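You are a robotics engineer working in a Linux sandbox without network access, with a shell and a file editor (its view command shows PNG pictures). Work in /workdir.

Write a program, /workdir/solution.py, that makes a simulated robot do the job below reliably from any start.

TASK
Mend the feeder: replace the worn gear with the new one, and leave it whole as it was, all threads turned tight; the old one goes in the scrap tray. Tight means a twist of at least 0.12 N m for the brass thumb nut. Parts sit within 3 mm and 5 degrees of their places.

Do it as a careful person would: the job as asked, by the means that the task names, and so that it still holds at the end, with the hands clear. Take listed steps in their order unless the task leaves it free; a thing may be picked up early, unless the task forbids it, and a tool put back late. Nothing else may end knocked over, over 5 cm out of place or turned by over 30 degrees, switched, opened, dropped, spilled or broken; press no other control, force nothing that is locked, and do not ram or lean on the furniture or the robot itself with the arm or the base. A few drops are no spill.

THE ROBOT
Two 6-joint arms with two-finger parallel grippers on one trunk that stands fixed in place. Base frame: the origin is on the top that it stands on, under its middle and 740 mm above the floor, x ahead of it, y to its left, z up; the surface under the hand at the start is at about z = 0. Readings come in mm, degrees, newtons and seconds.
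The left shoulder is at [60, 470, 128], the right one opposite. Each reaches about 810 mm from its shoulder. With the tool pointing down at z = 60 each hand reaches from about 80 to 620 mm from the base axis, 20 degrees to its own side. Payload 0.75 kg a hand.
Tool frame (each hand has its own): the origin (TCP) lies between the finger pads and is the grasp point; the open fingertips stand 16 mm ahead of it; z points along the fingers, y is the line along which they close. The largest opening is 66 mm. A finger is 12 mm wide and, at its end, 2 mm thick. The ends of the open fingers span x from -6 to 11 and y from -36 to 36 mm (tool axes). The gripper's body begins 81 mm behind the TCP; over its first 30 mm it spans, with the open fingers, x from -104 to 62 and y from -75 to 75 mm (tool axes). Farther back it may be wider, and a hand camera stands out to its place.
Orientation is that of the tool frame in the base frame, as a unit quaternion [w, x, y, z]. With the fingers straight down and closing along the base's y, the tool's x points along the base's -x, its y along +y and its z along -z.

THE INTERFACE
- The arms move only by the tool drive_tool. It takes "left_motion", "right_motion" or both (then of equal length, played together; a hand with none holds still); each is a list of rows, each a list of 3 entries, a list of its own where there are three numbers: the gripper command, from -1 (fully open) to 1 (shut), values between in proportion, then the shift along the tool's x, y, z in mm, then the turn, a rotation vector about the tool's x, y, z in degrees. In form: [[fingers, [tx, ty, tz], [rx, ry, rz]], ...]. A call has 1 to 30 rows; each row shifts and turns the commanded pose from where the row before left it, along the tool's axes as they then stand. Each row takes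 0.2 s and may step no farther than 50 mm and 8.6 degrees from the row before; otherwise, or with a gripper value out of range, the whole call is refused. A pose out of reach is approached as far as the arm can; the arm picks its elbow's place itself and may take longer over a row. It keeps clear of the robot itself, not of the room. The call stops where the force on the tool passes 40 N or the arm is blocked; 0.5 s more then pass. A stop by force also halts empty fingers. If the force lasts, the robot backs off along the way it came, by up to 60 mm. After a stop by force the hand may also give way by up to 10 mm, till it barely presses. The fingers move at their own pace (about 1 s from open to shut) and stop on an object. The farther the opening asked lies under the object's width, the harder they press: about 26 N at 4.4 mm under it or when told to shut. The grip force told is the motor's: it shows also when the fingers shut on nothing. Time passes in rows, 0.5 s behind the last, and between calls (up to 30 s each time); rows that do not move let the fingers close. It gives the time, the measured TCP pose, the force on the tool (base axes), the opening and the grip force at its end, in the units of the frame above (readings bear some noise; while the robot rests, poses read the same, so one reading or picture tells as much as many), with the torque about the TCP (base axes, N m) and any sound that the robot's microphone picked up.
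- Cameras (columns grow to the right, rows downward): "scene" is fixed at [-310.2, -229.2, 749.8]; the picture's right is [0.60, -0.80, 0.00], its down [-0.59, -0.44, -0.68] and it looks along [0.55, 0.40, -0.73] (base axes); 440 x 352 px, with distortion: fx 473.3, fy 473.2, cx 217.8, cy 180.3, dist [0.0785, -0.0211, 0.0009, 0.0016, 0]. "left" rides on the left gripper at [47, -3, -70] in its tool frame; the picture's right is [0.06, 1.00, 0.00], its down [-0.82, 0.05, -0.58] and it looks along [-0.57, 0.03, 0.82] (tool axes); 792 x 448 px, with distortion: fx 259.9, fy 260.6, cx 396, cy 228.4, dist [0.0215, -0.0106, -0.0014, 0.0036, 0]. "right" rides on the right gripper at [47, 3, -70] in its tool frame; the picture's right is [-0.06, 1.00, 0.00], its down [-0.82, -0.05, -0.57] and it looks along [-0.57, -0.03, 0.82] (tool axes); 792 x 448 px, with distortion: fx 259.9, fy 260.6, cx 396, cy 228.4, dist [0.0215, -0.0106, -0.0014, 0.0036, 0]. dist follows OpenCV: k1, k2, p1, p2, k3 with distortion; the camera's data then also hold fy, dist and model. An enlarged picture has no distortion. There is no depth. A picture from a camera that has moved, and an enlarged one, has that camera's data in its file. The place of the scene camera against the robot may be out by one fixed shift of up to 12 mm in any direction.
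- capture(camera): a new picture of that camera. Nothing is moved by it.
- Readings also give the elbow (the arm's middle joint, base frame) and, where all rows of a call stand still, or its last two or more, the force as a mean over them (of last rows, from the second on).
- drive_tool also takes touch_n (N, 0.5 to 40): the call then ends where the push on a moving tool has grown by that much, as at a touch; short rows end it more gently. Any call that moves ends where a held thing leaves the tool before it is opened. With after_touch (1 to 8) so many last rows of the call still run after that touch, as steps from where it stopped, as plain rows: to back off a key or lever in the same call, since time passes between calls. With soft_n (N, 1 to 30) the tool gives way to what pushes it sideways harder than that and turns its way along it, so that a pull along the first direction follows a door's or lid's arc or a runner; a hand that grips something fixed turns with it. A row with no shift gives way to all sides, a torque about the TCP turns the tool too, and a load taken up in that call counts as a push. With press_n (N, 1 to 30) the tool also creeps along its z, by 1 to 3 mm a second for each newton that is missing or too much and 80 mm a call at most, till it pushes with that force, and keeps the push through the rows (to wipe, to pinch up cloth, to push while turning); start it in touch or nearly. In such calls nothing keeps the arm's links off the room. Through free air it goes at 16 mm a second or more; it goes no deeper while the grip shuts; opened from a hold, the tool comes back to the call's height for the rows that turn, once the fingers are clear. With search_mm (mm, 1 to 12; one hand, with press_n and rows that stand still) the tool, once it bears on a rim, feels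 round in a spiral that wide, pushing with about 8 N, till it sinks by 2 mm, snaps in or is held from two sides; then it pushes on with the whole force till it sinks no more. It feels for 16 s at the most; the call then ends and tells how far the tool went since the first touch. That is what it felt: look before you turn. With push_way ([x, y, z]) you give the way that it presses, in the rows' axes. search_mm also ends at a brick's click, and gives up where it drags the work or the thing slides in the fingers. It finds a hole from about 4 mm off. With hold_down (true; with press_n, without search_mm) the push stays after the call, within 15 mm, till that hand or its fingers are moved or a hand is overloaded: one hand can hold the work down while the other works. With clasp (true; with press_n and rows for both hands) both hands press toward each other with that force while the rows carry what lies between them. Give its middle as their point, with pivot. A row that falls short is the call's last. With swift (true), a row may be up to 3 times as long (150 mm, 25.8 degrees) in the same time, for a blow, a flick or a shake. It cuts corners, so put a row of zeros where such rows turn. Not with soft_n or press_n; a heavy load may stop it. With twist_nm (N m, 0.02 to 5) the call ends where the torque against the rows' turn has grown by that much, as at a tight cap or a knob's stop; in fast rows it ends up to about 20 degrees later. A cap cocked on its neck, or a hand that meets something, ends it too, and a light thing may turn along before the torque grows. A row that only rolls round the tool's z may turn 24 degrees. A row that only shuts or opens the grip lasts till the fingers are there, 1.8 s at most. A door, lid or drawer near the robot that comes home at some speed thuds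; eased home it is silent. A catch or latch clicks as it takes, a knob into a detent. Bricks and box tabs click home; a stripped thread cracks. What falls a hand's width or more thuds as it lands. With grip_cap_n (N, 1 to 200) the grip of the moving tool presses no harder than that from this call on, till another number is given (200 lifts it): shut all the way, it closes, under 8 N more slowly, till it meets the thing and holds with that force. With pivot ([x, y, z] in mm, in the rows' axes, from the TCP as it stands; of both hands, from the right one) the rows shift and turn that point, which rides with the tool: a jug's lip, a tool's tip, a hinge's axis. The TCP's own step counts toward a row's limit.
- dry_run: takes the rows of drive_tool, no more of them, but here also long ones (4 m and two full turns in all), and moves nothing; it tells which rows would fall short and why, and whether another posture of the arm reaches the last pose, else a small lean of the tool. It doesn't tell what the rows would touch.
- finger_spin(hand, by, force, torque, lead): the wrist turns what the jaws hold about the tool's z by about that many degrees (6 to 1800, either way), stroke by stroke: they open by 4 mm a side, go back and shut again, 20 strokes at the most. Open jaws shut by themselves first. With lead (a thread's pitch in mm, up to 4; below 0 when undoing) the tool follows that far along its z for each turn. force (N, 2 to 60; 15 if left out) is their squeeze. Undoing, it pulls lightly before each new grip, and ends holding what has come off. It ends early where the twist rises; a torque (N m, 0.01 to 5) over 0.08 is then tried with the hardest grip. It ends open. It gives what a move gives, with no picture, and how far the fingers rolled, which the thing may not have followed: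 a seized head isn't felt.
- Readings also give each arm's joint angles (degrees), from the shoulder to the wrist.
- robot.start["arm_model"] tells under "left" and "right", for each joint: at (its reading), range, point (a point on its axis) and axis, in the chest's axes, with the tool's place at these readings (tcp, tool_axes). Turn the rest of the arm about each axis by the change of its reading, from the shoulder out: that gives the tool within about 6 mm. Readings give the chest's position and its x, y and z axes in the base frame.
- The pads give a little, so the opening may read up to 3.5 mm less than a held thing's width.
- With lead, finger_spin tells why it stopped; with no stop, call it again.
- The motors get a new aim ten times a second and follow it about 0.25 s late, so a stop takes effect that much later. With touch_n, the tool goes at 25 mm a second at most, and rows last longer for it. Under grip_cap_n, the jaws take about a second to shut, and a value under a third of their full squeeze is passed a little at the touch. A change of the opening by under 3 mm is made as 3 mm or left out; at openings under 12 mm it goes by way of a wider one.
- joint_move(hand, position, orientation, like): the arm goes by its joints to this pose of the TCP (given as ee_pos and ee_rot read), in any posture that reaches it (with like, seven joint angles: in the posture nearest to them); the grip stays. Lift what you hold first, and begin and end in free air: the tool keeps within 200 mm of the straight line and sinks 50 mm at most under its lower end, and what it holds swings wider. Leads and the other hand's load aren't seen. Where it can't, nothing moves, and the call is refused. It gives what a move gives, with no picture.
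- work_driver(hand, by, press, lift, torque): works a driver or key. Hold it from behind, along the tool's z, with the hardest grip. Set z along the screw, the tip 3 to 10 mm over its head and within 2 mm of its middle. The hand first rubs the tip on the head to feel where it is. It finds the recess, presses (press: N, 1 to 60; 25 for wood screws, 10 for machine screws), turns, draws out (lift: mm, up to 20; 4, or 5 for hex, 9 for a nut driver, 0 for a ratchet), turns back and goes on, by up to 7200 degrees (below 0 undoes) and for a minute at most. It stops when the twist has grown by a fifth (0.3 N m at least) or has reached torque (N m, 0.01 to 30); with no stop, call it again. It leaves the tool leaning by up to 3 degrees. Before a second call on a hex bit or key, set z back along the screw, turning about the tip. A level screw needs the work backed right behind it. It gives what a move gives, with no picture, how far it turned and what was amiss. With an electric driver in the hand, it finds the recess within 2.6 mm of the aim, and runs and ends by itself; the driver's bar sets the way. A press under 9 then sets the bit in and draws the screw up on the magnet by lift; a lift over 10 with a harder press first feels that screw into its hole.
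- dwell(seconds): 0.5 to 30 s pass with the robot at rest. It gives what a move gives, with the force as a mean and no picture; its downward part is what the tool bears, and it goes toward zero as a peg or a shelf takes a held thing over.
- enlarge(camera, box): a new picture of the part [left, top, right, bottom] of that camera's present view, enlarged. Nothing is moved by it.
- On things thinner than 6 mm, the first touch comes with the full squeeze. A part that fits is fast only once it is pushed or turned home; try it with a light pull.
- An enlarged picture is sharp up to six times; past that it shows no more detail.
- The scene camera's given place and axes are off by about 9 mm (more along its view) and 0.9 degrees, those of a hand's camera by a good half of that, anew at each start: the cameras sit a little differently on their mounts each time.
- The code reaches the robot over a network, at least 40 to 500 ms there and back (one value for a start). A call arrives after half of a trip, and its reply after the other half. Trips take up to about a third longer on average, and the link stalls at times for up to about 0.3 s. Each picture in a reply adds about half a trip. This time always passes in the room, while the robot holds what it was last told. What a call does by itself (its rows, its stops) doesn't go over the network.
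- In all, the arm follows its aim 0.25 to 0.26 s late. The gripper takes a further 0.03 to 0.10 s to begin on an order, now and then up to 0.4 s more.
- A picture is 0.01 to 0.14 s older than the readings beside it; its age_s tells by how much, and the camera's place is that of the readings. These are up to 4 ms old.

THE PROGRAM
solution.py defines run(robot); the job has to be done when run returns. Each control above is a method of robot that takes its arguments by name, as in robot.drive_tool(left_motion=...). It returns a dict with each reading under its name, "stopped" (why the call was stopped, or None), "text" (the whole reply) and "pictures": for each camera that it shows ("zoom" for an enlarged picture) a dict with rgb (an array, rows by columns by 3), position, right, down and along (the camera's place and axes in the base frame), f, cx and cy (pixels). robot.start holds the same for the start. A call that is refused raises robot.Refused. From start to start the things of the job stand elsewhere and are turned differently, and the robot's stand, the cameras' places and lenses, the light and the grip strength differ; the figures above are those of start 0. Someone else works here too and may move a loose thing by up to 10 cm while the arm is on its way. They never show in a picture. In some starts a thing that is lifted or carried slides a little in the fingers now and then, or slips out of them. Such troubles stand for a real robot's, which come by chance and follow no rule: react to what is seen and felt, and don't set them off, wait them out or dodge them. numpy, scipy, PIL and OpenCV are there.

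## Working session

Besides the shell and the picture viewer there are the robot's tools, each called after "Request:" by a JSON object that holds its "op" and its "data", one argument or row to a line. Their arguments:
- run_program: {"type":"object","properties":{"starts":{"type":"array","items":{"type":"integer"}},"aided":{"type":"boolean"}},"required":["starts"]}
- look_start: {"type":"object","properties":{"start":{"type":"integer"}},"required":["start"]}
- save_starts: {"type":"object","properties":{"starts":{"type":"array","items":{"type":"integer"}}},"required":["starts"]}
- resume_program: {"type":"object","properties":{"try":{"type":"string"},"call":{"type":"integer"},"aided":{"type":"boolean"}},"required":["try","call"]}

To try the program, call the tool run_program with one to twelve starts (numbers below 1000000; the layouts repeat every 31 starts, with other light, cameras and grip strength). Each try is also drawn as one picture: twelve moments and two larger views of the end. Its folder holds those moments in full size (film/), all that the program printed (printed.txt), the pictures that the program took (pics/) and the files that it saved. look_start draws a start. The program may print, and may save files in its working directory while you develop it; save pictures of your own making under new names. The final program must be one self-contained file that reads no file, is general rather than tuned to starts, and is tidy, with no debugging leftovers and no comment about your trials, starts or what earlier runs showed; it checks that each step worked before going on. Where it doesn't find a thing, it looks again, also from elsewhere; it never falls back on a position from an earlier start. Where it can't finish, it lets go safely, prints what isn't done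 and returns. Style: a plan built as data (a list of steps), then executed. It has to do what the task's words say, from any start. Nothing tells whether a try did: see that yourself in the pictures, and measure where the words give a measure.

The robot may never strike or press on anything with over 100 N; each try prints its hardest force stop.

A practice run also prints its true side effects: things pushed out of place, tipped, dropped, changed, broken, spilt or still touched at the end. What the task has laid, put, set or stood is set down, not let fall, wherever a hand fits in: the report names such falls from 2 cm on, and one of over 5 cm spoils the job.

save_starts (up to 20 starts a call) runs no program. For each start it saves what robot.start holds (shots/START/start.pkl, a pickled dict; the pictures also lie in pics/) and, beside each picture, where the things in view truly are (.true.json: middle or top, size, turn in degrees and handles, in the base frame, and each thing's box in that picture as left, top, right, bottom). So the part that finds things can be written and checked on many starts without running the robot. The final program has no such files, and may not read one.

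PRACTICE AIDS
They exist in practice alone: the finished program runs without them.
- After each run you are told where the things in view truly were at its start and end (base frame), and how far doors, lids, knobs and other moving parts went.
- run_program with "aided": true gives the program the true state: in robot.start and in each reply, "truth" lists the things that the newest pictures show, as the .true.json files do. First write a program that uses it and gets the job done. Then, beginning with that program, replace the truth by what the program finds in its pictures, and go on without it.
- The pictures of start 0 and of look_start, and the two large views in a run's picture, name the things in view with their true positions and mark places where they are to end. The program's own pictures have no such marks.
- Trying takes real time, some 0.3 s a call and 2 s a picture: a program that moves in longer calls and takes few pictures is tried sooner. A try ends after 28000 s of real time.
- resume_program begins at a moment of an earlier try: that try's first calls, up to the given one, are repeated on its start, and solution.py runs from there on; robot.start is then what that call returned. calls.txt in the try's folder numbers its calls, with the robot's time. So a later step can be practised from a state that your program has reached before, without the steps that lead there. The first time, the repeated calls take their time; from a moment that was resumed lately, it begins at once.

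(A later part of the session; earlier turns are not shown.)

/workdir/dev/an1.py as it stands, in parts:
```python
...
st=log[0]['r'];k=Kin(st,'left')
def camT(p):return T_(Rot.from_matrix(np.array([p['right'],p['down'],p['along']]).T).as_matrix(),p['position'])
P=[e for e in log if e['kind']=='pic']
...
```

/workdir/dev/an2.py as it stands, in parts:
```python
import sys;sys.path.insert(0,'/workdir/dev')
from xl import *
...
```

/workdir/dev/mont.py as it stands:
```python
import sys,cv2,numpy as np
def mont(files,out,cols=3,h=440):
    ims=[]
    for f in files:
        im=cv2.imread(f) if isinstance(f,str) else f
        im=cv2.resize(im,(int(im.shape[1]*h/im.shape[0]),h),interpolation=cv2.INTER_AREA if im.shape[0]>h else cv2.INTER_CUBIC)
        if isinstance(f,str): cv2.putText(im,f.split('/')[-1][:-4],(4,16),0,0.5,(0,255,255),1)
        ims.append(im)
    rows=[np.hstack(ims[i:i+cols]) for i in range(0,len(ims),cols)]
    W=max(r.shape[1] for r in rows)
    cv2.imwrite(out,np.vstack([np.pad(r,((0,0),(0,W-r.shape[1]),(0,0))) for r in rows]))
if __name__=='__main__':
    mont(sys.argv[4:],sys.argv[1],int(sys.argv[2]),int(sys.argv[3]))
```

View /workdir/tmp/m.png

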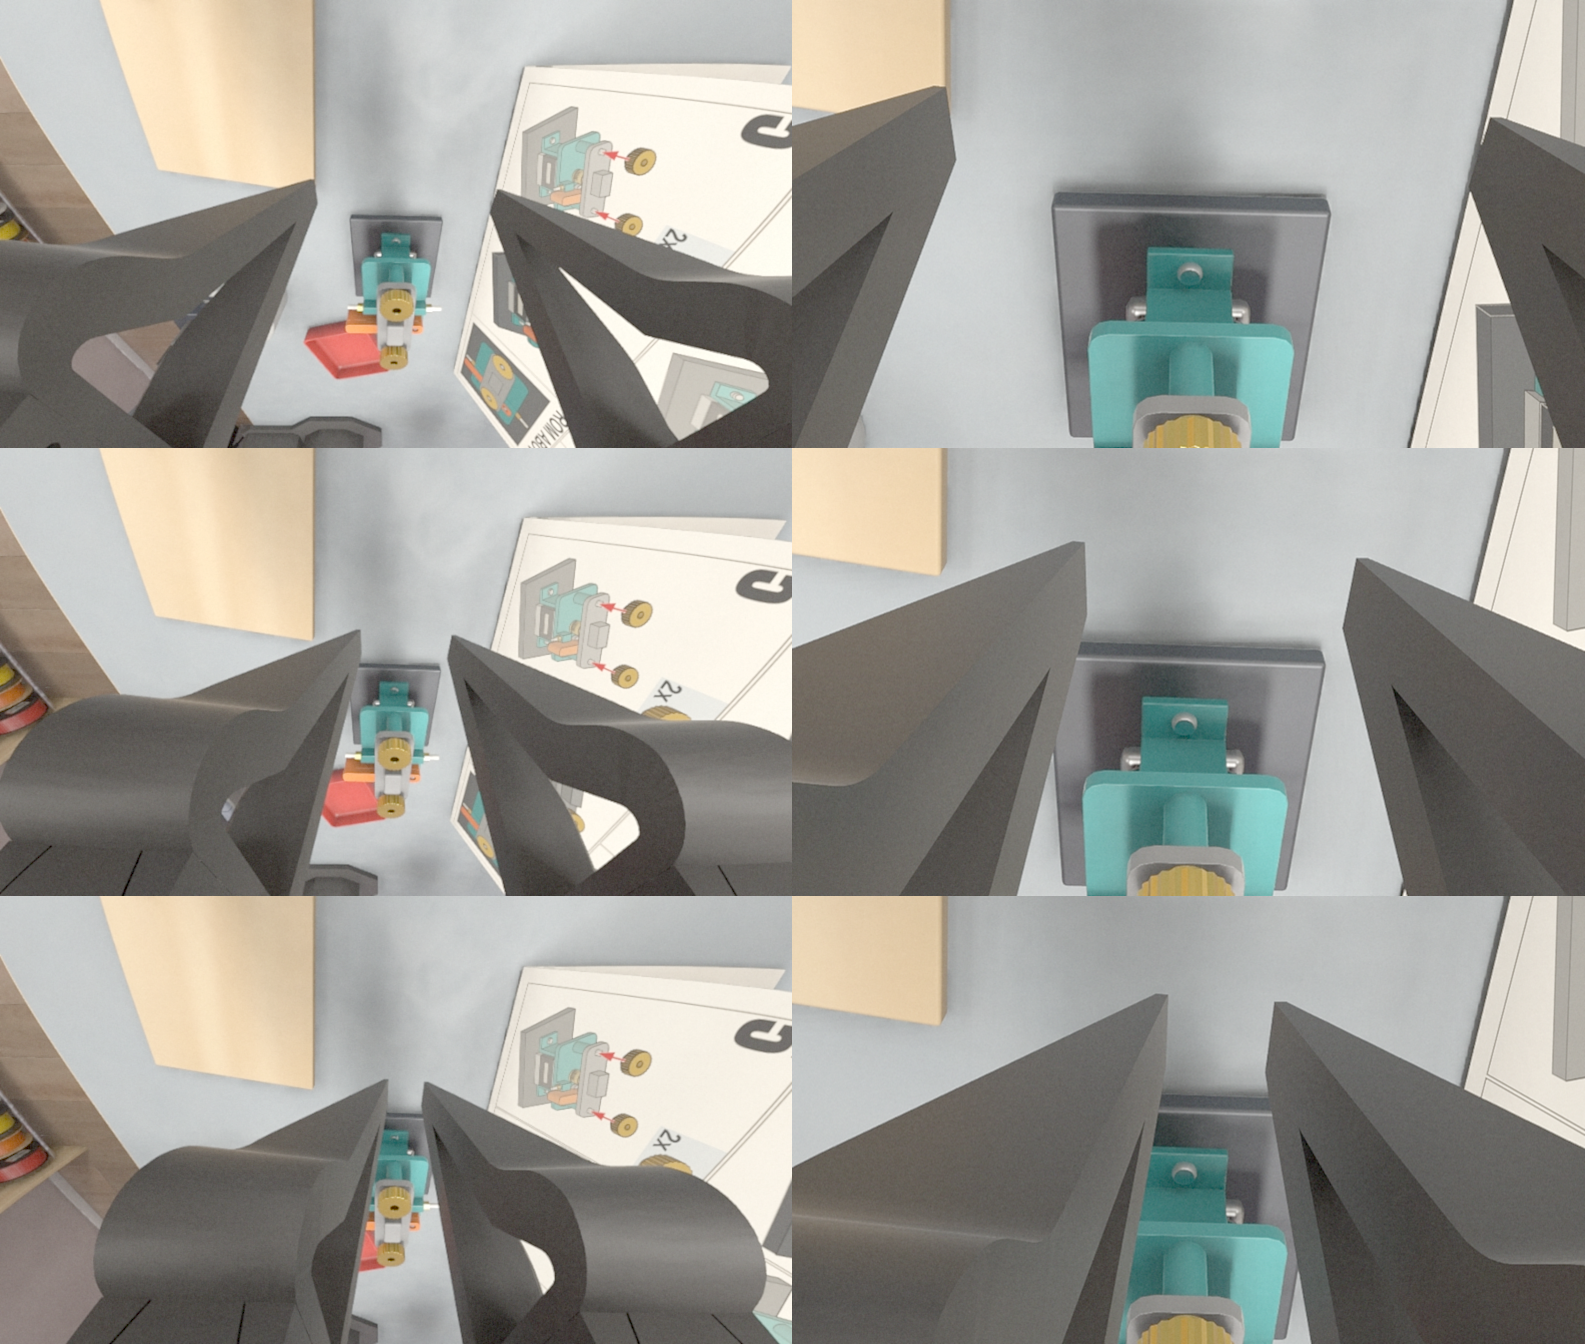

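```bash
cd /workdir; mkdir -p src; cat > src/a_geom.py <<'E'
import cv2
import numpy as np
from scipy.spatial.transform import Rotation


# ---------------------------------------------------------------- geometry (mm, degrees)

def frame(pos=(0, 0, 0), rot=None):
    T = np.eye(4)
    T[:3, 3] = pos
    if rot is not None:
        T[:3, :3] = rot
    return T


def shift(x=0.0, y=0.0, z=0.0):
    return frame((x, y, z))


def turn(x=0.0, y=0.0, z=0.0):
    return frame(rot=Rotation.from_rotvec([x, y, z], degrees=True).as_matrix())


def inv(T):
    return frame(-T[:3, :3].T @ T[:3, 3], T[:3, :3].T)


def apply(T, points):
    return np.asarray(points, float) @ T[:3, :3].T + T[:3, 3]


def rotvec(T):
    return Rotation.from_matrix(T[:3, :3]).as_rotvec(degrees=True)


def twist(T):
    """A small pose as six numbers: shift, then turn."""
    return np.r_[T[:3, 3], rotvec(T)]


def untwist(v):
    return shift(*v[:3]) @ turn(*v[3:])


def heading(T):
    return np.degrees(np.arctan2(T[1, 0], T[0, 0]))


def lean(T):
    """Angle between a pose's z axis and the z axis of the frame that it is given in."""
    return np.degrees(np.arccos(np.clip(T[2, 2], -1, 1)))


def wrap(angle, period=360.0):
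    return (angle + period / 2) % period - period / 2


def unit(v):
    return v / (np.linalg.norm(v, axis=-1, keepdims=True) + 1e-12)


def norm(v):
    return float(np.linalg.norm(v))


DOWN = turn(y=180)
E
cat > src/b_shape.py <<'E'


# ---------------------------------------------------------------- shapes of the things

# Each material with the colours in which it may show; "rest" is whatever lies behind.
COLOURS = {
    "rest": [(130, 137, 143), (215, 175, 125)],
    "black": [(50, 50, 55)],
    "finger": [(28, 26, 25)],
    "teal": [(35, 115, 110)],
    "orange": [(200, 95, 50)],
    "red": [(175, 45, 42)],
    "wood": [(215, 175, 125)],
    "grey": [(85, 85, 88), (175, 175, 180)],
    "steel": [(70, 70, 70), (200, 200, 200)],
    "white": [(215, 212, 205)],
    "brass": [(150, 110, 30), (255, 250, 215)],
    "hole": [(35, 24, 10)],
}
MATERIALS = list(COLOURS)


def circle(radius, x=0.0, y=0.0, n=32):
    a = (np.arange(n) + 0.5) * 2 * np.pi / n
    return np.c_[x + radius * np.cos(a), y + radius * np.sin(a)]


def oblong(x0, x1, y0, y1, corner=0.0, n=3):
    """Outline of a rectangle whose corners are rounded in n straight pieces."""
    if corner <= 0:
        return np.array([[x1, y1], [x0, y1], [x0, y0], [x1, y0]], float)
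    centres = oblong(x0 + corner, x1 - corner, y0 + corner, y1 - corner)
    return np.array([c + corner * np.array([np.cos(a), np.sin(a)]) for k, c in enumerate(centres)
                     for a in (k + np.arange(n + 1) / n) * np.pi / 2])


class Solid:
    """A convex solid between two anticlockwise outlines, grown by a rounding radius."""

    def __init__(self, material, low, high, rounding=0.0, weight=1.0, crease=False):
        self.material = MATERIALS.index(material)
        self.low, self.high, self.rounding = low, high, rounding
        self.weight, self.crease = weight, crease
        following = np.roll(low, -1, 0), np.roll(high, -1, 0)
        self.sides = unit(np.cross(following[0] - high, following[1] - low))
        self.up = unit(np.cross(high, following[1]).sum(0))
        self.normals = np.vstack([self.sides, self.up, -self.up])
        self.offsets = (self.normals @ np.vstack([low, high]).T).max(1) + 0.8 * rounding

    def edges(self):
        """Each edge as its two ends, its two faces' normals, and whether it shows as a crease."""
        for i, side in enumerate(self.sides):
            k = (i + 1) % len(self.sides)
            yield self.high[i], self.high[k], side, self.up, self.crease
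            yield self.low[i], self.low[k], side, -self.up, False
            yield self.low[i], self.high[i], side, self.sides[i - 1], False


def prism(material, outline, z0, z1, pose=np.eye(4), **options):
    low, high = (apply(pose, np.c_[outline, np.full(len(outline), z)]) for z in (z0, z1))
    return Solid(material, low, high, **options)


def block(material, x0, x1, y0, y1, z0, z1, r=0.0, **options):
    return prism(material, oblong(x0 + r, x1 - r, y0 + r, y1 - r), z0 + r, z1 - r, rounding=r, **options)


class Shape:
    """A rigid thing: solids, the rims of its bores as (x, y, z, radius), and points along all edges."""

    def __init__(self, solids, bores=(), spacing=1.0):
        self.solids = solids
        rows = []
        for index, solid in enumerate(solids):
            for a, b, n0, n1, crease in solid.edges() if solid.weight else ():
                count = max(1, round(norm(b - a) / spacing))
                rows += [np.r_[a + (b - a) * (k + 0.5) / count, unit(b - a), n0, n1,
                               solid.rounding, solid.weight, solid.material, index, crease]
                         for k in range(count)]
        for x, y, z, radius in bores:
            rows += [np.r_[x + radius * c, y + radius * s, z, -s, c, 0, -c, -s, 0, 0, 0, 1,
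                           0, 1, solids[0].material, -1, 2] for c, s in circle(1, n=24)]
        rows = np.array(rows)
        self.points, self.tangents, self.n0, self.n1 = np.split(rows[:, :12], 4, axis=1)
        self.rounding, self.weight = rows[:, 12], rows[:, 13]
        self.material, self.index, self.kind = rows[:, 14:].astype(int).T
        self.corners = np.vstack([np.vstack([s.low, s.high]) for s in solids])

    def hit(self, eye, rays):
        """Depth and material at which rays from the eye first meet the shape (inf and 0 for a miss)."""
        depth, material = np.full(len(rays), np.inf), np.zeros(len(rays), int)
        for solid in self.solids:
            slope = rays @ solid.normals.T
            slope[np.abs(slope) < 1e-9] = 1e-9
            t = (solid.offsets - solid.normals @ eye) / slope
            enter, leave = np.where(slope < 0, t, 0).max(1), np.where(slope > 0, t, np.inf).min(1)
            nearer = (enter < leave) & (enter < depth)
            depth[nearer], material[nearer] = enter[nearer], solid.material
        return depth, material
E
cat > src/c_view.py <<'E'


# ---------------------------------------------------------------- fitting shapes to pictures

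def tone(rgb):
    """Brightness and two colour contrasts, whose differences hardly depend on the light."""
    log = np.log(np.asarray(rgb, np.float32) + 14)
    return np.stack([log.mean(-1) * 0.6, log[..., 0] - log[..., 1], log[..., 1] - log[..., 2]], -1)


def expected_steps():
    """For each inner and outer material, the ways in which the tone may step across their edge."""
    steps = np.zeros((len(MATERIALS), len(MATERIALS), 4, 3), np.float32)
    for i, inner in enumerate(COLOURS.values()):
        for k, outer in enumerate(COLOURS.values()):
            ways = [unit(tone(b) - tone(a)) for a in inner for b in outer] if i != k else [(1, 0, 0), (-1, 0, 0)]
            steps[i, k] = (ways * 4)[:4]
    return steps


STEPS = expected_steps()


class View:
    """A picture without distortion. Poses of things in it are given in the camera's frame."""

    def __init__(self, picture):
        self.rgb = picture["rgb"]
        self.f, self.centre = picture["f"], np.array([picture["cx"], picture["cy"]])
        if picture.get("dist") is not None:
            cx, cy = self.centre
            lens = np.array([[self.f, 0, cx], [0, picture["fy"], cy], [0, 0, 1]])
            ideal = np.array([[self.f, 0, cx], [0, self.f, cy], [0, 0, 1]])
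            self.rgb = cv2.undistort(self.rgb, lens, np.array(picture["dist"], float), None, ideal)
        axes = np.array([picture["right"], picture["down"], picture["along"]]).T
        self.pose = frame(picture["position"], Rotation.from_matrix(axes).as_matrix())
        self.size = np.array(self.rgb.shape[1::-1])
        self.smooth = cv2.GaussianBlur(self.rgb.astype(np.float32), (0, 0), 0.9)

    def project(self, points):
        return self.f * points[..., :2] / np.maximum(points[..., 2:], 1.0) + self.centre

    def rays(self, pixels):
        flat = (np.asarray(pixels, float) - self.centre) / self.f
        return np.concatenate([flat, np.ones_like(flat[..., :1])], -1)

    def inside(self, pixels, margin=0):
        return ((pixels >= margin) & (pixels <= self.size - 1 - margin)).all(-1)

    def colours(self, pixels):
        pixels = np.asarray(pixels, np.float32)
        return cv2.remap(self.smooth, pixels[..., 0], pixels[..., 1], cv2.INTER_LINEAR, None, cv2.BORDER_REPLICATE)

    def cast(self, pixels, things):
        """Depth and material of what the (shape, pose) pairs show at these pixels."""
        rays = self.rays(pixels)
        depth, material = np.full(len(rays), np.inf), np.zeros(len(rays), int)
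        for shape, pose in things:
            d, m = shape.hit(inv(pose)[:3, 3], rays @ pose[:3, :3])
            material[d < depth] = m[d < depth]
            depth = np.minimum(d, depth)
        return depth, material

    def outline(self, shape, pose, others=()):
        """The shape's edge points that should show, each with its normal, tone steps and weight."""
        sight = unit(inv(pose)[:3, 3] - shape.points)
        facing0, facing1 = (sight * shape.n0).sum(1), (sight * shape.n1).sum(1)
        contour = (facing0 * facing1 < 0) & (shape.kind != 2)
        crease = (shape.kind == 1) & (facing0 > 0.1) & (facing1 > 0.1)
        keep = np.flatnonzero(contour | crease | ((shape.kind == 2) & (facing1 > 0.3)))
        outward = unit(np.cross(shape.tangents[keep], sight[keep]))
        away = shape.n0[keep] + contour[keep, None] * shape.n1[keep]
        outward *= np.sign((outward * away).sum(1))[:, None]
        points = shape.points[keep] + outward * shape.rounding[keep, None]
        seen = apply(pose, points)
        pixels = self.project(seen)
        ahead = unit(self.project(apply(pose, points + 0.1 * shape.tangents[keep])) - pixels)
        normals = ahead[:, ::-1] * [1, -1]
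        normals *= np.sign(((self.project(apply(pose, points + 0.1 * outward)) - pixels) * normals).sum(1))[:, None]
        gap = np.maximum(2.5, 0.45 * self.f / seen[:, 2:] * (0.8 + shape.rounding[keep, None] / 2))
        depth, material = self.cast(np.vstack([pixels - gap * normals, pixels + gap * normals]),
                                    [(shape, pose), *others])
        (inner_depth, outer_depth), (inner, outer) = np.split(depth, 2), np.split(material, 2)
        own, line = shape.material[keep], contour[keep]
        good = self.inside(pixels, 5) & (seen[:, 2] > 10) & (inner == own) & (inner_depth > seen[:, 2] - 6)
        good &= np.where(line, (outer != own) & (outer_depth > seen[:, 2] - 0.5), outer == own)
        outer = np.where(shape.kind[keep] == 2, MATERIALS.index("hole"), outer)
        slant = np.sqrt(1 - (shape.tangents[keep] * sight[keep]).sum(1) ** 2)
        weights = shape.weight[keep] * slant * np.where(crease[keep], 0.5, 1.0)
        return points[good], normals[good], STEPS[own[good], outer[good]], weights[good], keep[good]

    def find_edges(self, pixels, normals, steps, reach):
        """Offset along each normal of the likeliest edge within reach, and how clear it is (0 to 1)."""
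        n = int(np.ceil(reach)) + 4
        offsets = np.arange(-n, n + 1)
        line = pixels[:, None] + offsets[None, :, None] * normals[:, None]
        side = 1.5 * (normals[:, ::-1] * [1, -1])[:, None]
        profile = (self.colours(line - side) + self.colours(line) + self.colours(line + side)) / 3
        tones = tone(profile)
        change = tones[:, 2:] - tones[:, :-2]
        size = np.linalg.norm(change, axis=-1) + 1e-6
        along = np.einsum("nkc,nwc->nkw", change, steps).max(-1).clip(0)
        score = along * along / size
        peak = np.zeros(score.shape, bool)
        peak[:, 3:-3] = ((score >= np.roll(score, 1, 1)) & (score >= np.roll(score, -1, 1)))[:, 3:-3]
        merit = peak * score / (score + 0.12) * np.exp(-0.5 * (offsets[1:-1] / reach) ** 2)
        rows, best = np.arange(len(pixels)), merit.argmax(1).clip(3, 2 * n - 5)
        window = profile[rows[:, None], best[:, None] + np.arange(-2, 5)]
        rise = np.einsum("nkc,nc->nk", np.diff(window, axis=1), unit(window[:, 5] - window[:, 1])).clip(0)
        rise = (rise - 0.3 * rise.max(1, keepdims=True)).clip(0) + 1e-6
        found = offsets[best + 1] + rise @ np.arange(-2.5, 3) / rise.sum(1)
        return found, (peak[rows, best] * (score[rows, best] - 0.015) / 0.05).clip(0, 1)

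    def fit(self, shape, pose, spread, others=(), reaches=(12, 8, 5, 3, 2.5), prior=None):
        """Refine a pose to the edges; spread says how far off it may be along and about its own axes.

        Returns the pose, the share of the outline that lies on edges, and the pose's covariance."""
        prior = pose if prior is None else prior
        stiffness = np.diag(1 / np.asarray(spread, float) ** 2)
        share, information = 0.0, stiffness
        for reach in reaches:
            points, normals, steps, weights, _ = self.outline(shape, pose, others)
            if len(points) < 8:
                return pose, 0.0, np.linalg.inv(stiffness)
            pixels = self.project(apply(pose, points))
            found, clear = self.find_edges(pixels, normals, steps, reach)
            targets = pixels + found[:, None] * normals
            for width in np.geomspace(reach * 0.6, max(0.7, reach * 0.2), 5):
                seen = apply(pose, points)
                misses = ((targets - self.project(seen)) * normals).sum(1)
                pull = np.c_[normals, -(normals * seen[:, :2]).sum(1) / seen[:, 2]] * self.f / seen[:, 2:]
                pull = pull @ pose[:3, :3]
                jacobian = np.c_[pull, np.radians(np.cross(points, pull))]
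                trust = weights * clear / (1 + (misses / width) ** 2) ** 2 / (2.5 * width) ** 2
                information = jacobian.T @ (jacobian * trust[:, None]) + stiffness
                gradient = jacobian.T @ (trust * misses) + stiffness @ twist(inv(pose) @ prior)
                pose = pose @ untwist(np.linalg.solve(information, gradient))
            share = float((weights * (clear > 0.3) * (np.abs(misses) < 1.5)).sum() / weights.sum())
        return pose, share, np.linalg.inv(information)

    def sweep(self, shape, poses, reach, others=(), cell=3):
        """Try each pose at all shifts in the picture up to reach; gives (score, pose), best first."""
        tones = cv2.GaussianBlur(tone(self.smooth), (0, 0), 0.6 * cell)[::cell, ::cell]
        n = int(reach / cell) + 1
        slopes = [np.pad(np.gradient(tones, axis=a), ((n, n + 1), (n, n + 1), (0, 0))) for a in (1, 0)]
        maps, results = {}, []
        for pose in poses:
            points, normals, steps, weights, _ = self.outline(shape, pose, others)
            if len(points) < 8:
                continue
            stride = max(1, len(points) // 150)
            cells = np.round(self.project(apply(pose, points)) / cell).astype(int)
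            sectors = np.round(np.arctan2(normals[:, 1], normals[:, 0]) * 8 / np.pi).astype(int) % 16
            votes = np.zeros((2 * n + 1, 2 * n + 1), np.float32)
            for (u, v), sector, ways, weight in zip(*(a[::stride] for a in (cells, sectors, steps, weights))):
                key = sector, ways.tobytes()
                if key not in maps:
                    c, s = np.float32([np.cos(sector * np.pi / 8), np.sin(sector * np.pi / 8)])
                    across = ((c * slopes[0] + s * slopes[1]) @ ways.T).max(-1)
                    lengthwise = np.linalg.norm(c * slopes[1] - s * slopes[0], axis=-1)
                    maps[key] = ((across - 0.7 * lengthwise) / 0.1).clip(0, 1)
                votes += weight * maps[key][v:v + 2 * n + 1, u:u + 2 * n + 1]
            v, u = np.unravel_index(votes.argmax(), votes.shape)
            middle = apply(pose, points).mean(0)
            moved = self.rays(self.project(middle) + cell * (np.array([u, v]) - n)) * middle[2]
            results.append((votes[v, u] / weights[::stride].sum(), shift(*(moved - middle)) @ pose))
        return sorted(results, key=lambda r: -r[0])
E
cat > dev/lib.py <<'E'
import glob,pickle,sys,json,time
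sys.path.insert(0,'/workdir/dev')
for f in sorted(glob.glob('/workdir/src/[a-c]_*.py')): exec(compile(open(f).read(),f,'exec'))
from mont import mont
np.set_printoptions(precision=2,suppress=True,linewidth=200)
def draw(v,things,scale=2,gamma=0.7,hide=(),crop=True):
    im=(255*(v.rgb/255.)**gamma).astype(np.uint8)[:,:,::-1]
    im=cv2.resize(im,None,fx=scale,fy=scale,interpolation=cv2.INTER_CUBIC);allp=[]
    for i,(s,T) in enumerate(things):
        p,n,st,w,k=v.outline(s,T,[t for j,t in enumerate(things) if j!=i]+list(hide))
        if len(p)==0:continue
        px=v.project(apply(T,p));o,c=v.find_edges(px,n,st,2.5);allp.append(px)
        for q,oo,cc in zip(px,o,c):
            col=(0,255,0) if cc>.3 and abs(oo)<1.5 else (255,0,255)
            cv2.circle(im,tuple(np.round(((q+.5)*scale-.5)*4).astype(int)),4,col,-1,cv2.LINE_AA,2)
    if crop and allp:
        a=np.vstack(allp);lo=np.maximum(0,(a.min(0)-25)*scale).astype(int);hi=((a.max(0)+25)*scale).astype(int)
        im=im[lo[1]:hi[1],lo[0]:hi[0]]
    return im
def ortho(v,T,z,ext=(-60,60,-50,50),s=8):
    xs=np.arange(ext[0],ext[1],1/s);ys=np.arange(ext[3],ext[2],-1/s)
    X,Y=np.meshgrid(xs,ys);px=v.project(apply(T,np.stack([X,Y,X*0+z],-1))).astype(np.float32)
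    im=cv2.remap(v.rgb,px[...,0],px[...,1],cv2.INTER_CUBIC)
    im=(255*(im/255.)**0.7).astype(np.uint8)[:,:,::-1].copy()
    for x in range(int(np.ceil(ext[0]/5))*5,ext[1],5):
        for y in range(int(np.ceil(ext[2]/5))*5,ext[3],5):
            cv2.circle(im,(int((x-ext[0])*s),int((ext[3]-y)*s)),1 if (x%10 or y%10) else 2,(255,0,255),-1)
        if x%10==0:cv2.putText(im,str(x),(int((x-ext[0])*s)-8,12),0,.4,(0,255,255),1)
    for y in range(int(np.ceil(ext[2]/10))*10,ext[3],10):cv2.putText(im,str(y),(0,int((ext[3]-y)*s)+4),0,.4,(0,255,255),1)
    return im
E
cat > dev/an3.py <<'E'
from lib import *
log=pickle.load(open('runs/007_start4/log.pkl','rb'))
P=[e for e in log if e['kind']=='pic' and e['tag'][0]=='v'][1::2]
S=Shape([block('black',-55,55,-45,45,0,8,1.5),prism('teal',oblong(-44,44,-28,28,7),52,58),prism('grey',oblong(-43,43,-15,15,8,2),80,86),
 prism('brass',circle(12.2,35),92,100),prism('brass',circle(12.2,-35),92,100),prism('orange',oblong(9,21,-44,26,3),62,78)])
F=shift(181,58,0)@turn(z=-91)
ims=[]
for i in (0,3,6,9,12,15):
    v=View(P[i]['pic']);T=inv(v.pose)@F
    t=time.time()
    sc,T1=v.sweep(S,[T@turn(z=a) for a in(-6,-3,0,3,6)],80)[0];t1=time.time()
    T2,sh,C=v.fit(S,T1,[10,10,10,5,5,5],reaches=(20,12,8,5,3,3))
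    print(sc,sh,twist(inv(T)@T2),np.sqrt(np.diag(C)),t1-t,time.time()-t1)
    ims.append(draw(v,[(S,T2)]))
mont(ims,'tmp/m.png',3,600)
E
cd /workdir; python3 dev/an3.py
```

```text
0.5827182732576602 0.6082361119519855 [-4.09  3.31 -1.64  0.03 -0.26  1.92] [0.12 0.05 0.19 0.07 0.1  0.08] 0.4499378204345703 0.08533978462219238
0.5556365740864082 0.5160753187829092 [-5.65  0.19 -1.14 -0.22  0.52  1.96] [0.07 0.07 0.23 0.07 0.08 0.07] 0.5957272052764893 0.08059144020080566
0.559702607507724 0.5364707517161991 [-3.99 -2.14  1.82 -0.05  1.01  1.94] [0.05 0.05 0.18 0.05 0.08 0.06] 0.5679173469543457 0.09319567680358887
0.4971962592605167 0.563223243783287 [-3.    4.83 -1.56 -0.27  0.51  1.99] [0.07 0.07 0.2  0.07 0.07 0.09] 0.5110607147216797 0.07666182518005371
0.4316133776568767 0.5261920527326385 [ 0.44  4.47  2.04 -0.4  -0.26  1.96] [0.05 0.05 0.17 0.05 0.09 0.07] 0.5444464683532715 0.08721923828125
0.5088662687246356 0.5207127633578865 [ 1.88  2.17 -1.37 -0.23  0.41  1.94] [0.07 0.06 0.22 0.06 0.08 0.07] 0.49950289726257324 0.07953596115112305
```

View /workdir/tmp/m.png

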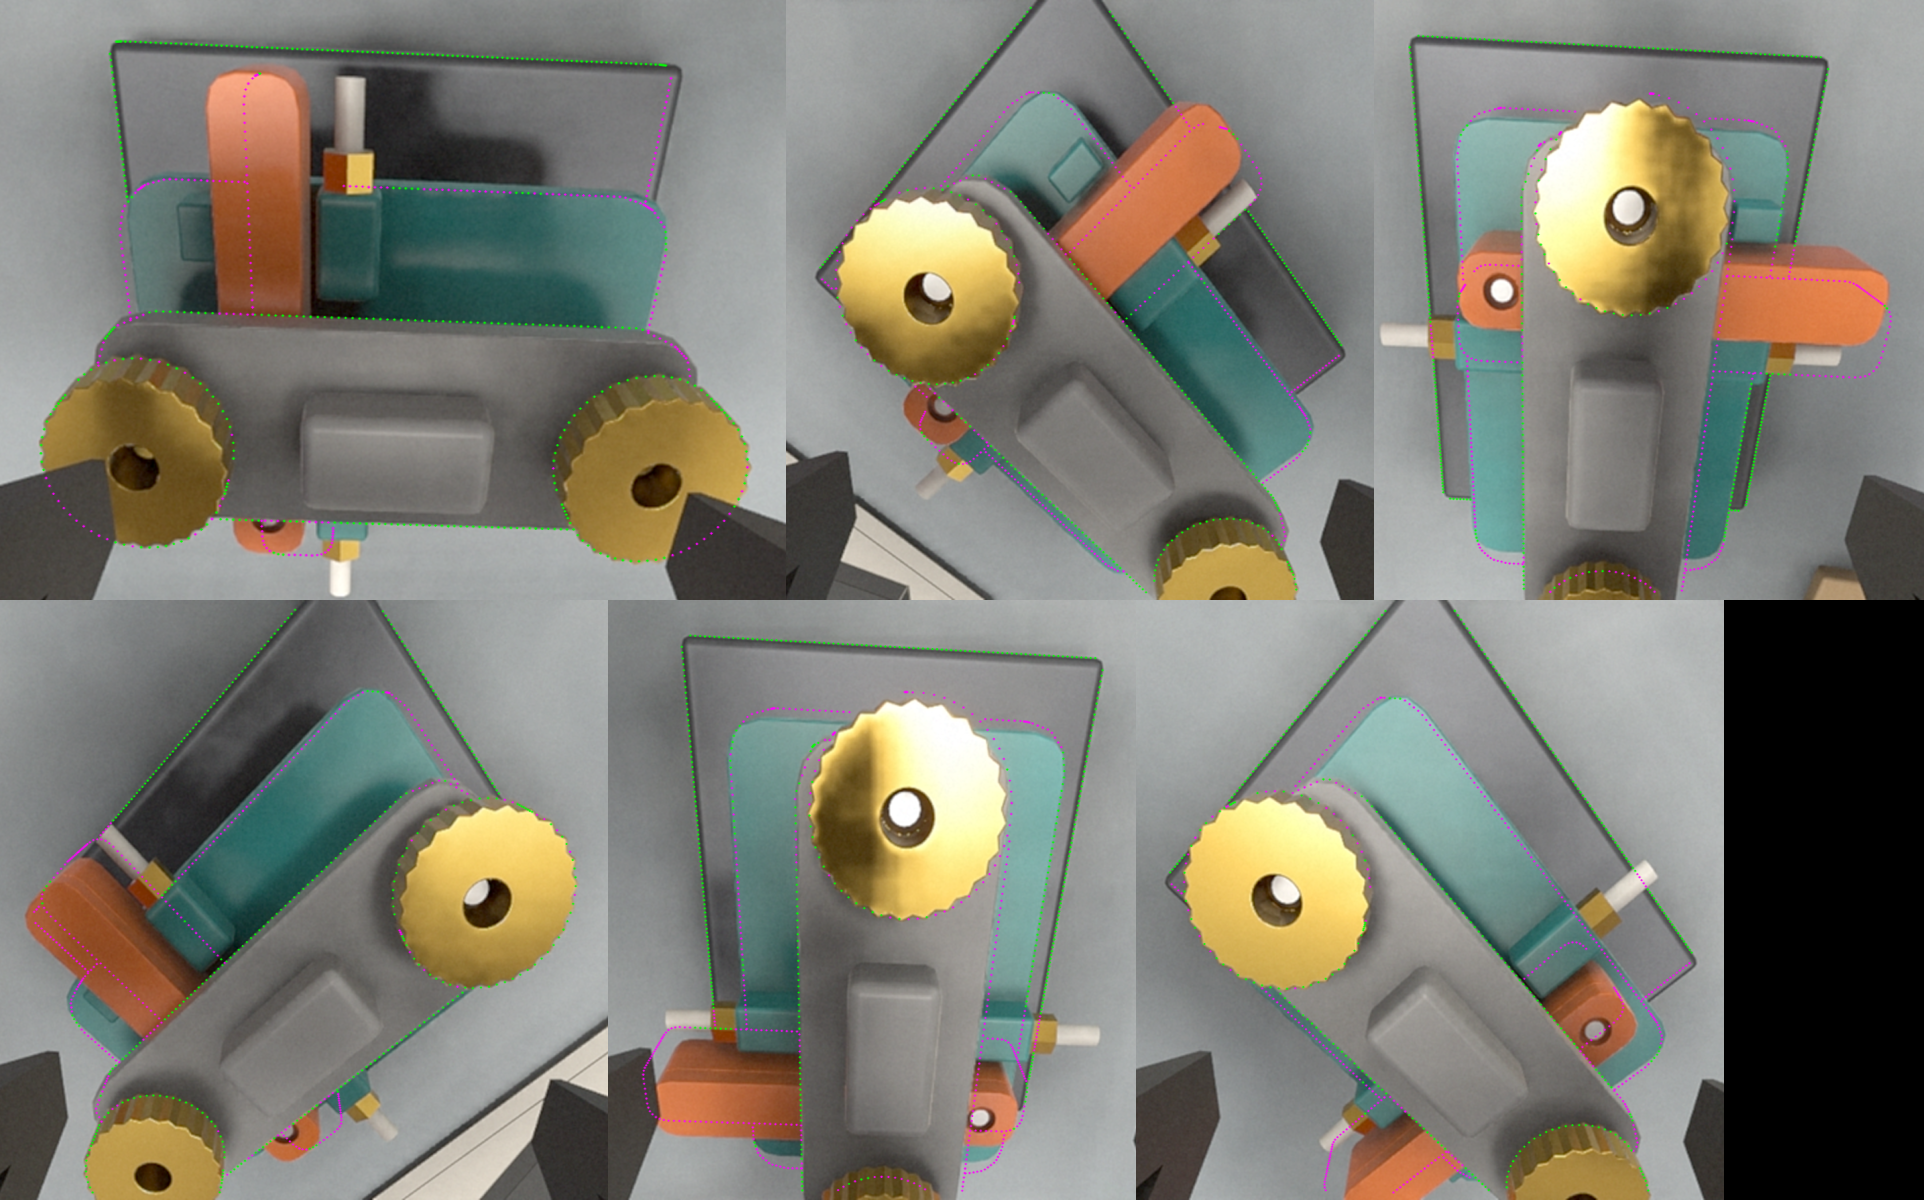

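```bash
cd /workdir; cat > dev/ba.py <<'E'
from lib import *
def ba(build,par,free,obs,iters,pose_sig=(10,10,10,5,5,5),sig=3.0,verbose=True):
    """build(par)->dict name->Shape ; obs: list of dict(v=View, things=[(name,posekey,fn)], ...) ; poses dict key->T"""
    views,poses,priors=obs
    par=dict(par);p0=dict(par)
    keys=list(poses);ki={k:i for i,k in enumerate(keys)}
    for reach in iters:
        S=build(par);D={}
        for n in free:
            for eps in(0.003,-0.003):
                q=dict(par);q[n]+=eps;S2=build(q)
                if all(len(S2[k].points)==len(S[k].points) for k in S):break
            D[n]={k:((S2[k].points-S[k].points)/eps,(S2[k].rounding-S[k].rounding)/eps) for k in S if len(S2[k].points)==len(S[k].points)}
        N=len(free)+6*len(keys);blocks=[]
        for v,things in views:
            full=[(S[n],poses[k]@L) for n,k,L,use in things]
            for i,(n,k,L,use) in enumerate(things):
                if not use:continue
                s,T=full[i]
                p,nr,st,w,keep=v.outline(s,T,full[:i]+full[i+1:])
                if len(p)<3:continue
                seen=apply(T,p);px=v.project(seen);o,c=v.find_edges(px,nr,st,reach)
                pull=np.c_[nr,-(nr*seen[:,:2]).sum(1)/seen[:,2]]*v.f/seen[:,2:]
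                pl=pull@T[:3,:3];out=(p-s.points[keep])/np.maximum(s.rounding[keep],1e-9)[:,None]
                Jp=np.array([((D[m][n][0][keep]+out*D[m][n][1][keep,None])*pl).sum(1) if n in D[m] else 0*o for m in free]).T.reshape(len(p),len(free))
                pk=pull@poses[k][:3,:3];Jx=np.c_[pk,np.radians(np.cross(apply(L,p),pk))]
                idx=np.r_[np.arange(len(free)),len(free)+6*ki[k]+np.arange(6)]
                blocks.append((idx,np.c_[Jp,Jx],o,w*c,w))
        x=np.zeros(N)
        for width in np.geomspace(reach*.6,max(.6,reach*.2),4):
            H=np.zeros((N,N));g=np.zeros(N)
            for idx,J,o,w,_ in blocks:
                r=o-J@x[idx];t=w/(1+(r/width)**2)**2/(2.5*width)**2
                H[np.ix_(idx,idx)]+=J.T@(J*t[:,None]);g[idx]+=J.T@(t*o)
            for i,n in enumerate(free):H[i,i]+=1/sig**2;g[i]+=(p0[n]-par[n])/sig**2
            for k in keys:
                T0,sg=priors.get(k,(poses[k],pose_sig));j=len(free)+6*ki[k]+np.arange(6)
                H[j,j]+=1/np.array(sg,float)**2;g[j]+=twist(inv(poses[k])@T0)/np.array(sg,float)**2
            x=np.linalg.solve(H,g)
        for i,n in enumerate(free):par[n]+=x[i]
        for k in keys:j=len(free)+6*ki[k];poses[k]=poses[k]@untwist(x[j:j+6])
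        r=np.concatenate([o-J@x[idx] for idx,J,o,w,_ in blocks]);w=np.concatenate([b[3] for b in blocks]);w0=np.concatenate([b[4] for b in blocks])
        if verbose:print('reach',reach,'share %.3f'%((w0*(w>.3*w0)*(abs(r)<1.5)).sum()/w0.sum()),'med %.3f'%np.median(abs(r[w>.3*w0])),end=' | ')
    sd=np.sqrt(np.diag(np.linalg.inv(H)))
    print();print(' '.join('%s=%.2f(%.2f)'%(n,par[n],sd[i]) for i,n in enumerate(free)))
    return par
E
cat > dev/an4.py <<'E'
from ba import *
M=np.array([[0.0593, -0.8169, -0.5738, 46.4846], [0.9982, 0.0483, 0.0344, -3.0025], [-0.0003, -0.5748, 0.8183, -69.6831], [0.0, 0.0, 0.0, 1.0]])
M[:3,:3]=Rotation.from_matrix(M[:3,:3]).as_matrix()
par=dict(f0=-6,f1=6,fz=16,ft=2.0,b0=-12,b1=12,bo=20,bo1=12,gap=0,bi=0)
def finger(p,s):
    low=np.array([[p['bo1'],p['bo'],-30],[-12,p['bo'],-30],[p['b0'],p['gap']+p['bi'],-30],[p['b1'],p['gap']+p['bi'],-30]],float)
    high=np.array([[p['f1'],p['gap']+p['ft'],p['fz']],[p['f0'],p['gap']+p['ft'],p['fz']],[p['f0'],p['gap'],p['fz']],[p['f1'],p['gap'],p['fz']]],float)
    if s<0:low=(low*[1,-1,1])[::-1];high=(high*[1,-1,1])[::-1]
    return Shape([Solid('finger',low,high)],spacing=0.6)
def build(p):return dict(a=finger(p,1),b=finger(p,-1))
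log=pickle.load(open('runs/007_start4/log.pkl','rb'))
G=[e for e in log if e['kind']=='pic' and e['tag'][0]=='g']
for i,pts in((1,[(946-792,87),(956-792,160),(1490-792,118),(1471-792,190),(936-792,86),(1500-792,118),(862-792,447),(1576-792,447),(0,148),(791,150)]),(5,[(1085-792,542-448),(1086-792,615-448),(1355-792,559-448),(1343-792,629-448),(1073-792,541-448),(1368-792,559-448),(1018-792,447),(1402-792,447),(0,651-448),(791,643-448)])):
    v=View(G[i]['pic']);w=G[i]['r']['left_grip_width']
    for k,px in enumerate(pts):
        d=M[:3,:3]@v.rays(px);y=np.sign(px[0]-400)*w/2
        print(px,M[:3,3]+d*(y-M[1,3])/d[1],d)
E
python3 dev/an4.py
```

```text
(154, 87) [  0.78 -33.    26.82] [-0.44 -0.29  0.93]
(164, 160) [-10.57 -33.    27.03] [-0.51 -0.27  0.87]
(698, 118) [ 8.96 33.    9.18] [-0.43  0.41  0.9 ]
(679, 190) [-0.02 33.    8.3 ] [-0.51  0.39  0.85]
(144, 86) [  2.77 -33.    22.76] [-0.44 -0.3   0.93]
(708, 118) [10.15 33.    6.8 ] [-0.43  0.43  0.9 ]
(70, 447) [-19.65 -33.   -16.64] [-0.82 -0.37  0.66]
(784, 447) [ -4.48  33.   -25.94] [-0.77  0.54  0.66]
(0, 148) [ 14.45 -33.   -14.82] [-0.51 -0.48  0.88]
(791, 150) [ 15.7   33.   -10.35] [-0.46  0.53  0.88]
(293, 94) [ -7.2  -16.45  43.87] [-0.44 -0.11  0.92]
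(294, 167) [-20.2  -16.45  43.24] [-0.51 -0.1   0.87]
(563, 111) [11.2  16.45  4.39] [-0.43  0.24  0.91]
(551, 181) [ 3.12 16.45  3.56] [-0.51  0.23  0.86]
(281, 93) [ -0.52 -16.45  29.85] [-0.44 -0.12  0.92]
(576, 111) [13.58 16.45 -0.46] [-0.43  0.26  0.91]
(226, 447) [-16.53 -16.45 -18.41] [-0.81 -0.17  0.66]
(610, 447) [ -1.09  16.45 -29.53] [-0.78  0.32  0.66]
(0, 203) [ 30.4  -16.45 -46.05] [-0.57 -0.48  0.84]
(791, 195) [ 28.22  16.45 -39.  ] [-0.5   0.54  0.85]
```

```bash
cd /workdir; cat > dev/an4.py <<'E'
from ba import *
def nominal(st,h):
    m=st['arm_model'][h];C=frame(st['chest position'],Rotation.from_matrix(np.array(st['chest axes']).T).as_matrix())
    return C@frame(m['tcp'],Rotation.from_matrix(np.array(m['tool_axes']).T).as_matrix())
par=dict(f0=-5,f1=5,fz=16.5,ft=1.6,b0=-13,b1=12,bo=22,bo1=12,gap=0,bi=0)
def finger(p,s):
    low=np.array([[p['bo1'],p['bo'],-30],[-12,p['bo'],-30],[p['b0'],p['gap']+p['bi'],-30],[p['b1'],p['gap']+p['bi'],-30]],float)
    high=np.array([[p['f1'],p['gap']+p['ft'],p['fz']],[p['f0'],p['gap']+p['ft'],p['fz']],[p['f0'],p['gap'],p['fz']],[p['f1'],p['gap'],p['fz']]],float)
    if s<0:low=(low*[1,-1,1])[::-1];high=(high*[1,-1,1])[::-1]
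    return Shape([Solid('finger',low,high)],spacing=0.6)
def build(p):return dict(a=finger(p,1),b=finger(p,-1))
if __name__=='__main__':
  log=pickle.load(open('runs/007_start4/log.pkl','rb'))
  G=[e for e in log if e['kind']=='pic' and e['tag'][0]=='g'];del log
  Ms={'left':[],'right':[]};SS=[]
  for s in range(36):
    st=pickle.load(open(f'shots/{s}/start.pkl','rb'));SS.append(st)
    for h in Ms:Ms[h].append(inv(nominal(st,h))@View(st['pictures'][h]).pose)
  for h in Ms:
    print(h,np.mean(Ms[h],0).round(4).tolist(),np.std(Ms[h],0)[:3].max(0))
  M=Ms['left'][4];views=[]
  for i in(1,3,5,7,9):
    w=G[i]['r']['left_grip_width'];views.append((View(G[i]['pic']),[('a','g',shift(y=w/2),1),('b','g',shift(y=-w/2),1)]))
  poses={'g':inv(M)@shift(y=2.7)};pri={'g':(inv(M),[1,3,.3,.3,.3,.3])}
  free=['f0','f1','fz','ft','b0','bo','gap','bi']
  par=ba(build,par,free,(views,poses,pri),[30,30,20,12,8,5,3,3])
  print(twist(M@poses['g']))
  S=build(par)
  ims=[draw(v,[(S[n],poses[k]@L) for n,k,L,u in th],1,crop=False) for v,th in views[::2]]
  pri['g']=(inv(M),[3,3,3,.3,.3,.3])
  for s in range(36):
    for h in Ms:
        st=SS[s];v=View(st['pictures'][h]);w=st[h+'_grip_width']
        both=Shape([Solid('finger',x.low+[0,sg*w/2,0],x.high+[0,sg*w/2,0]) for x,sg in((S['a'].solids[0],1),(S['b'].solids[0],-1))],spacing=.6)
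        T0=inv(Ms[h][s]);sc,T=v.sweep(both,[shift(z=d)@T0 for d in(-8,-4,0,4,8)],30,cell=2)[0]
        T,sh,C=v.fit(both,T,[4,4,4,.3,.3,.3],prior=T0,reaches=(6,4,3,2))
        if sh>.5:
            k=(s,h);poses[k]=T;pri[k]=(T0,[3,3,3,.3,.3,.3]);views.append((v,[('a',k,shift(y=w/2),1),('b',k,shift(y=-w/2),1)]))
  print(len(views))
  par=ba(build,par,free,(views,poses,pri),[3,3,2,2])
  E=np.array([twist(poses[k]@inv(pri[k][0])) for k in poses]);print(E.mean(0),E.std(0),abs(E).max(0))
  S=build(par);v,th=views[8];ims.append(draw(v,[(S[n],poses[k]@L) for n,k,L,u in th],1,crop=False))
  mont(ims,'tmp/m.png',2,448)
E
python3 dev/an4.py
```

```text
left [[0.0598, -0.8166, -0.574, 47.2853], [0.9982, 0.0489, 0.0344, -2.9217], [-0.0001, -0.5751, 0.8181, -69.6573], [0.0, 0.0, 0.0, 1.0]] [0.   0.   0.   0.84]
right [[-0.0598, -0.8166, -0.574, 47.1907], [0.9982, -0.049, -0.0343, 2.8258], [-0.0001, -0.5751, 0.8181, -69.9437], [0.0, 0.0, 0.0, 1.0]] [0.  0.  0.  0.6]
reach 30 share 0.775 med 0.676 | reach 30 share 0.737 med 0.774 | reach 20 share 0.791 med 0.529 | reach 12 share 0.851 med 0.364 | reach 8 share 0.888 med 0.312 | reach 5 share 0.896 med 0.293 | reach 3 share 0.894 med 0.272 | reach 3 share 0.891 med 0.283 | 
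f0=-6.59(0.33) f1=3.48(0.32) fz=16.24(0.31) ft=1.70(0.11) b0=-22.87(0.34) bo=23.42(0.20) gap=-0.05(0.04) bi=4.56(0.10)
[ 1.73  2.99  0.02  0.1  -0.09  0.13]
69
reach 3 share 0.701 med 0.109 | reach 3 share 0.698 med 0.107 | reach 2 share 0.696 med 0.103 | reach 2 share 0.696 med 0.103 | 
f0=-6.08(0.10) f1=3.80(0.10) fz=15.29(0.13) ft=1.85(0.10) b0=-22.83(0.10) bo=24.46(0.14) gap=-0.10(0.03) bi=4.75(0.08)
[ 0.27 -4.03 -1.74 -0.02 -0.03 -0.05] [3.24 3.12 4.62 0.25 0.17 0.3 ] [ 9.49 11.34 11.82  0.53  0.4   0.77]
```

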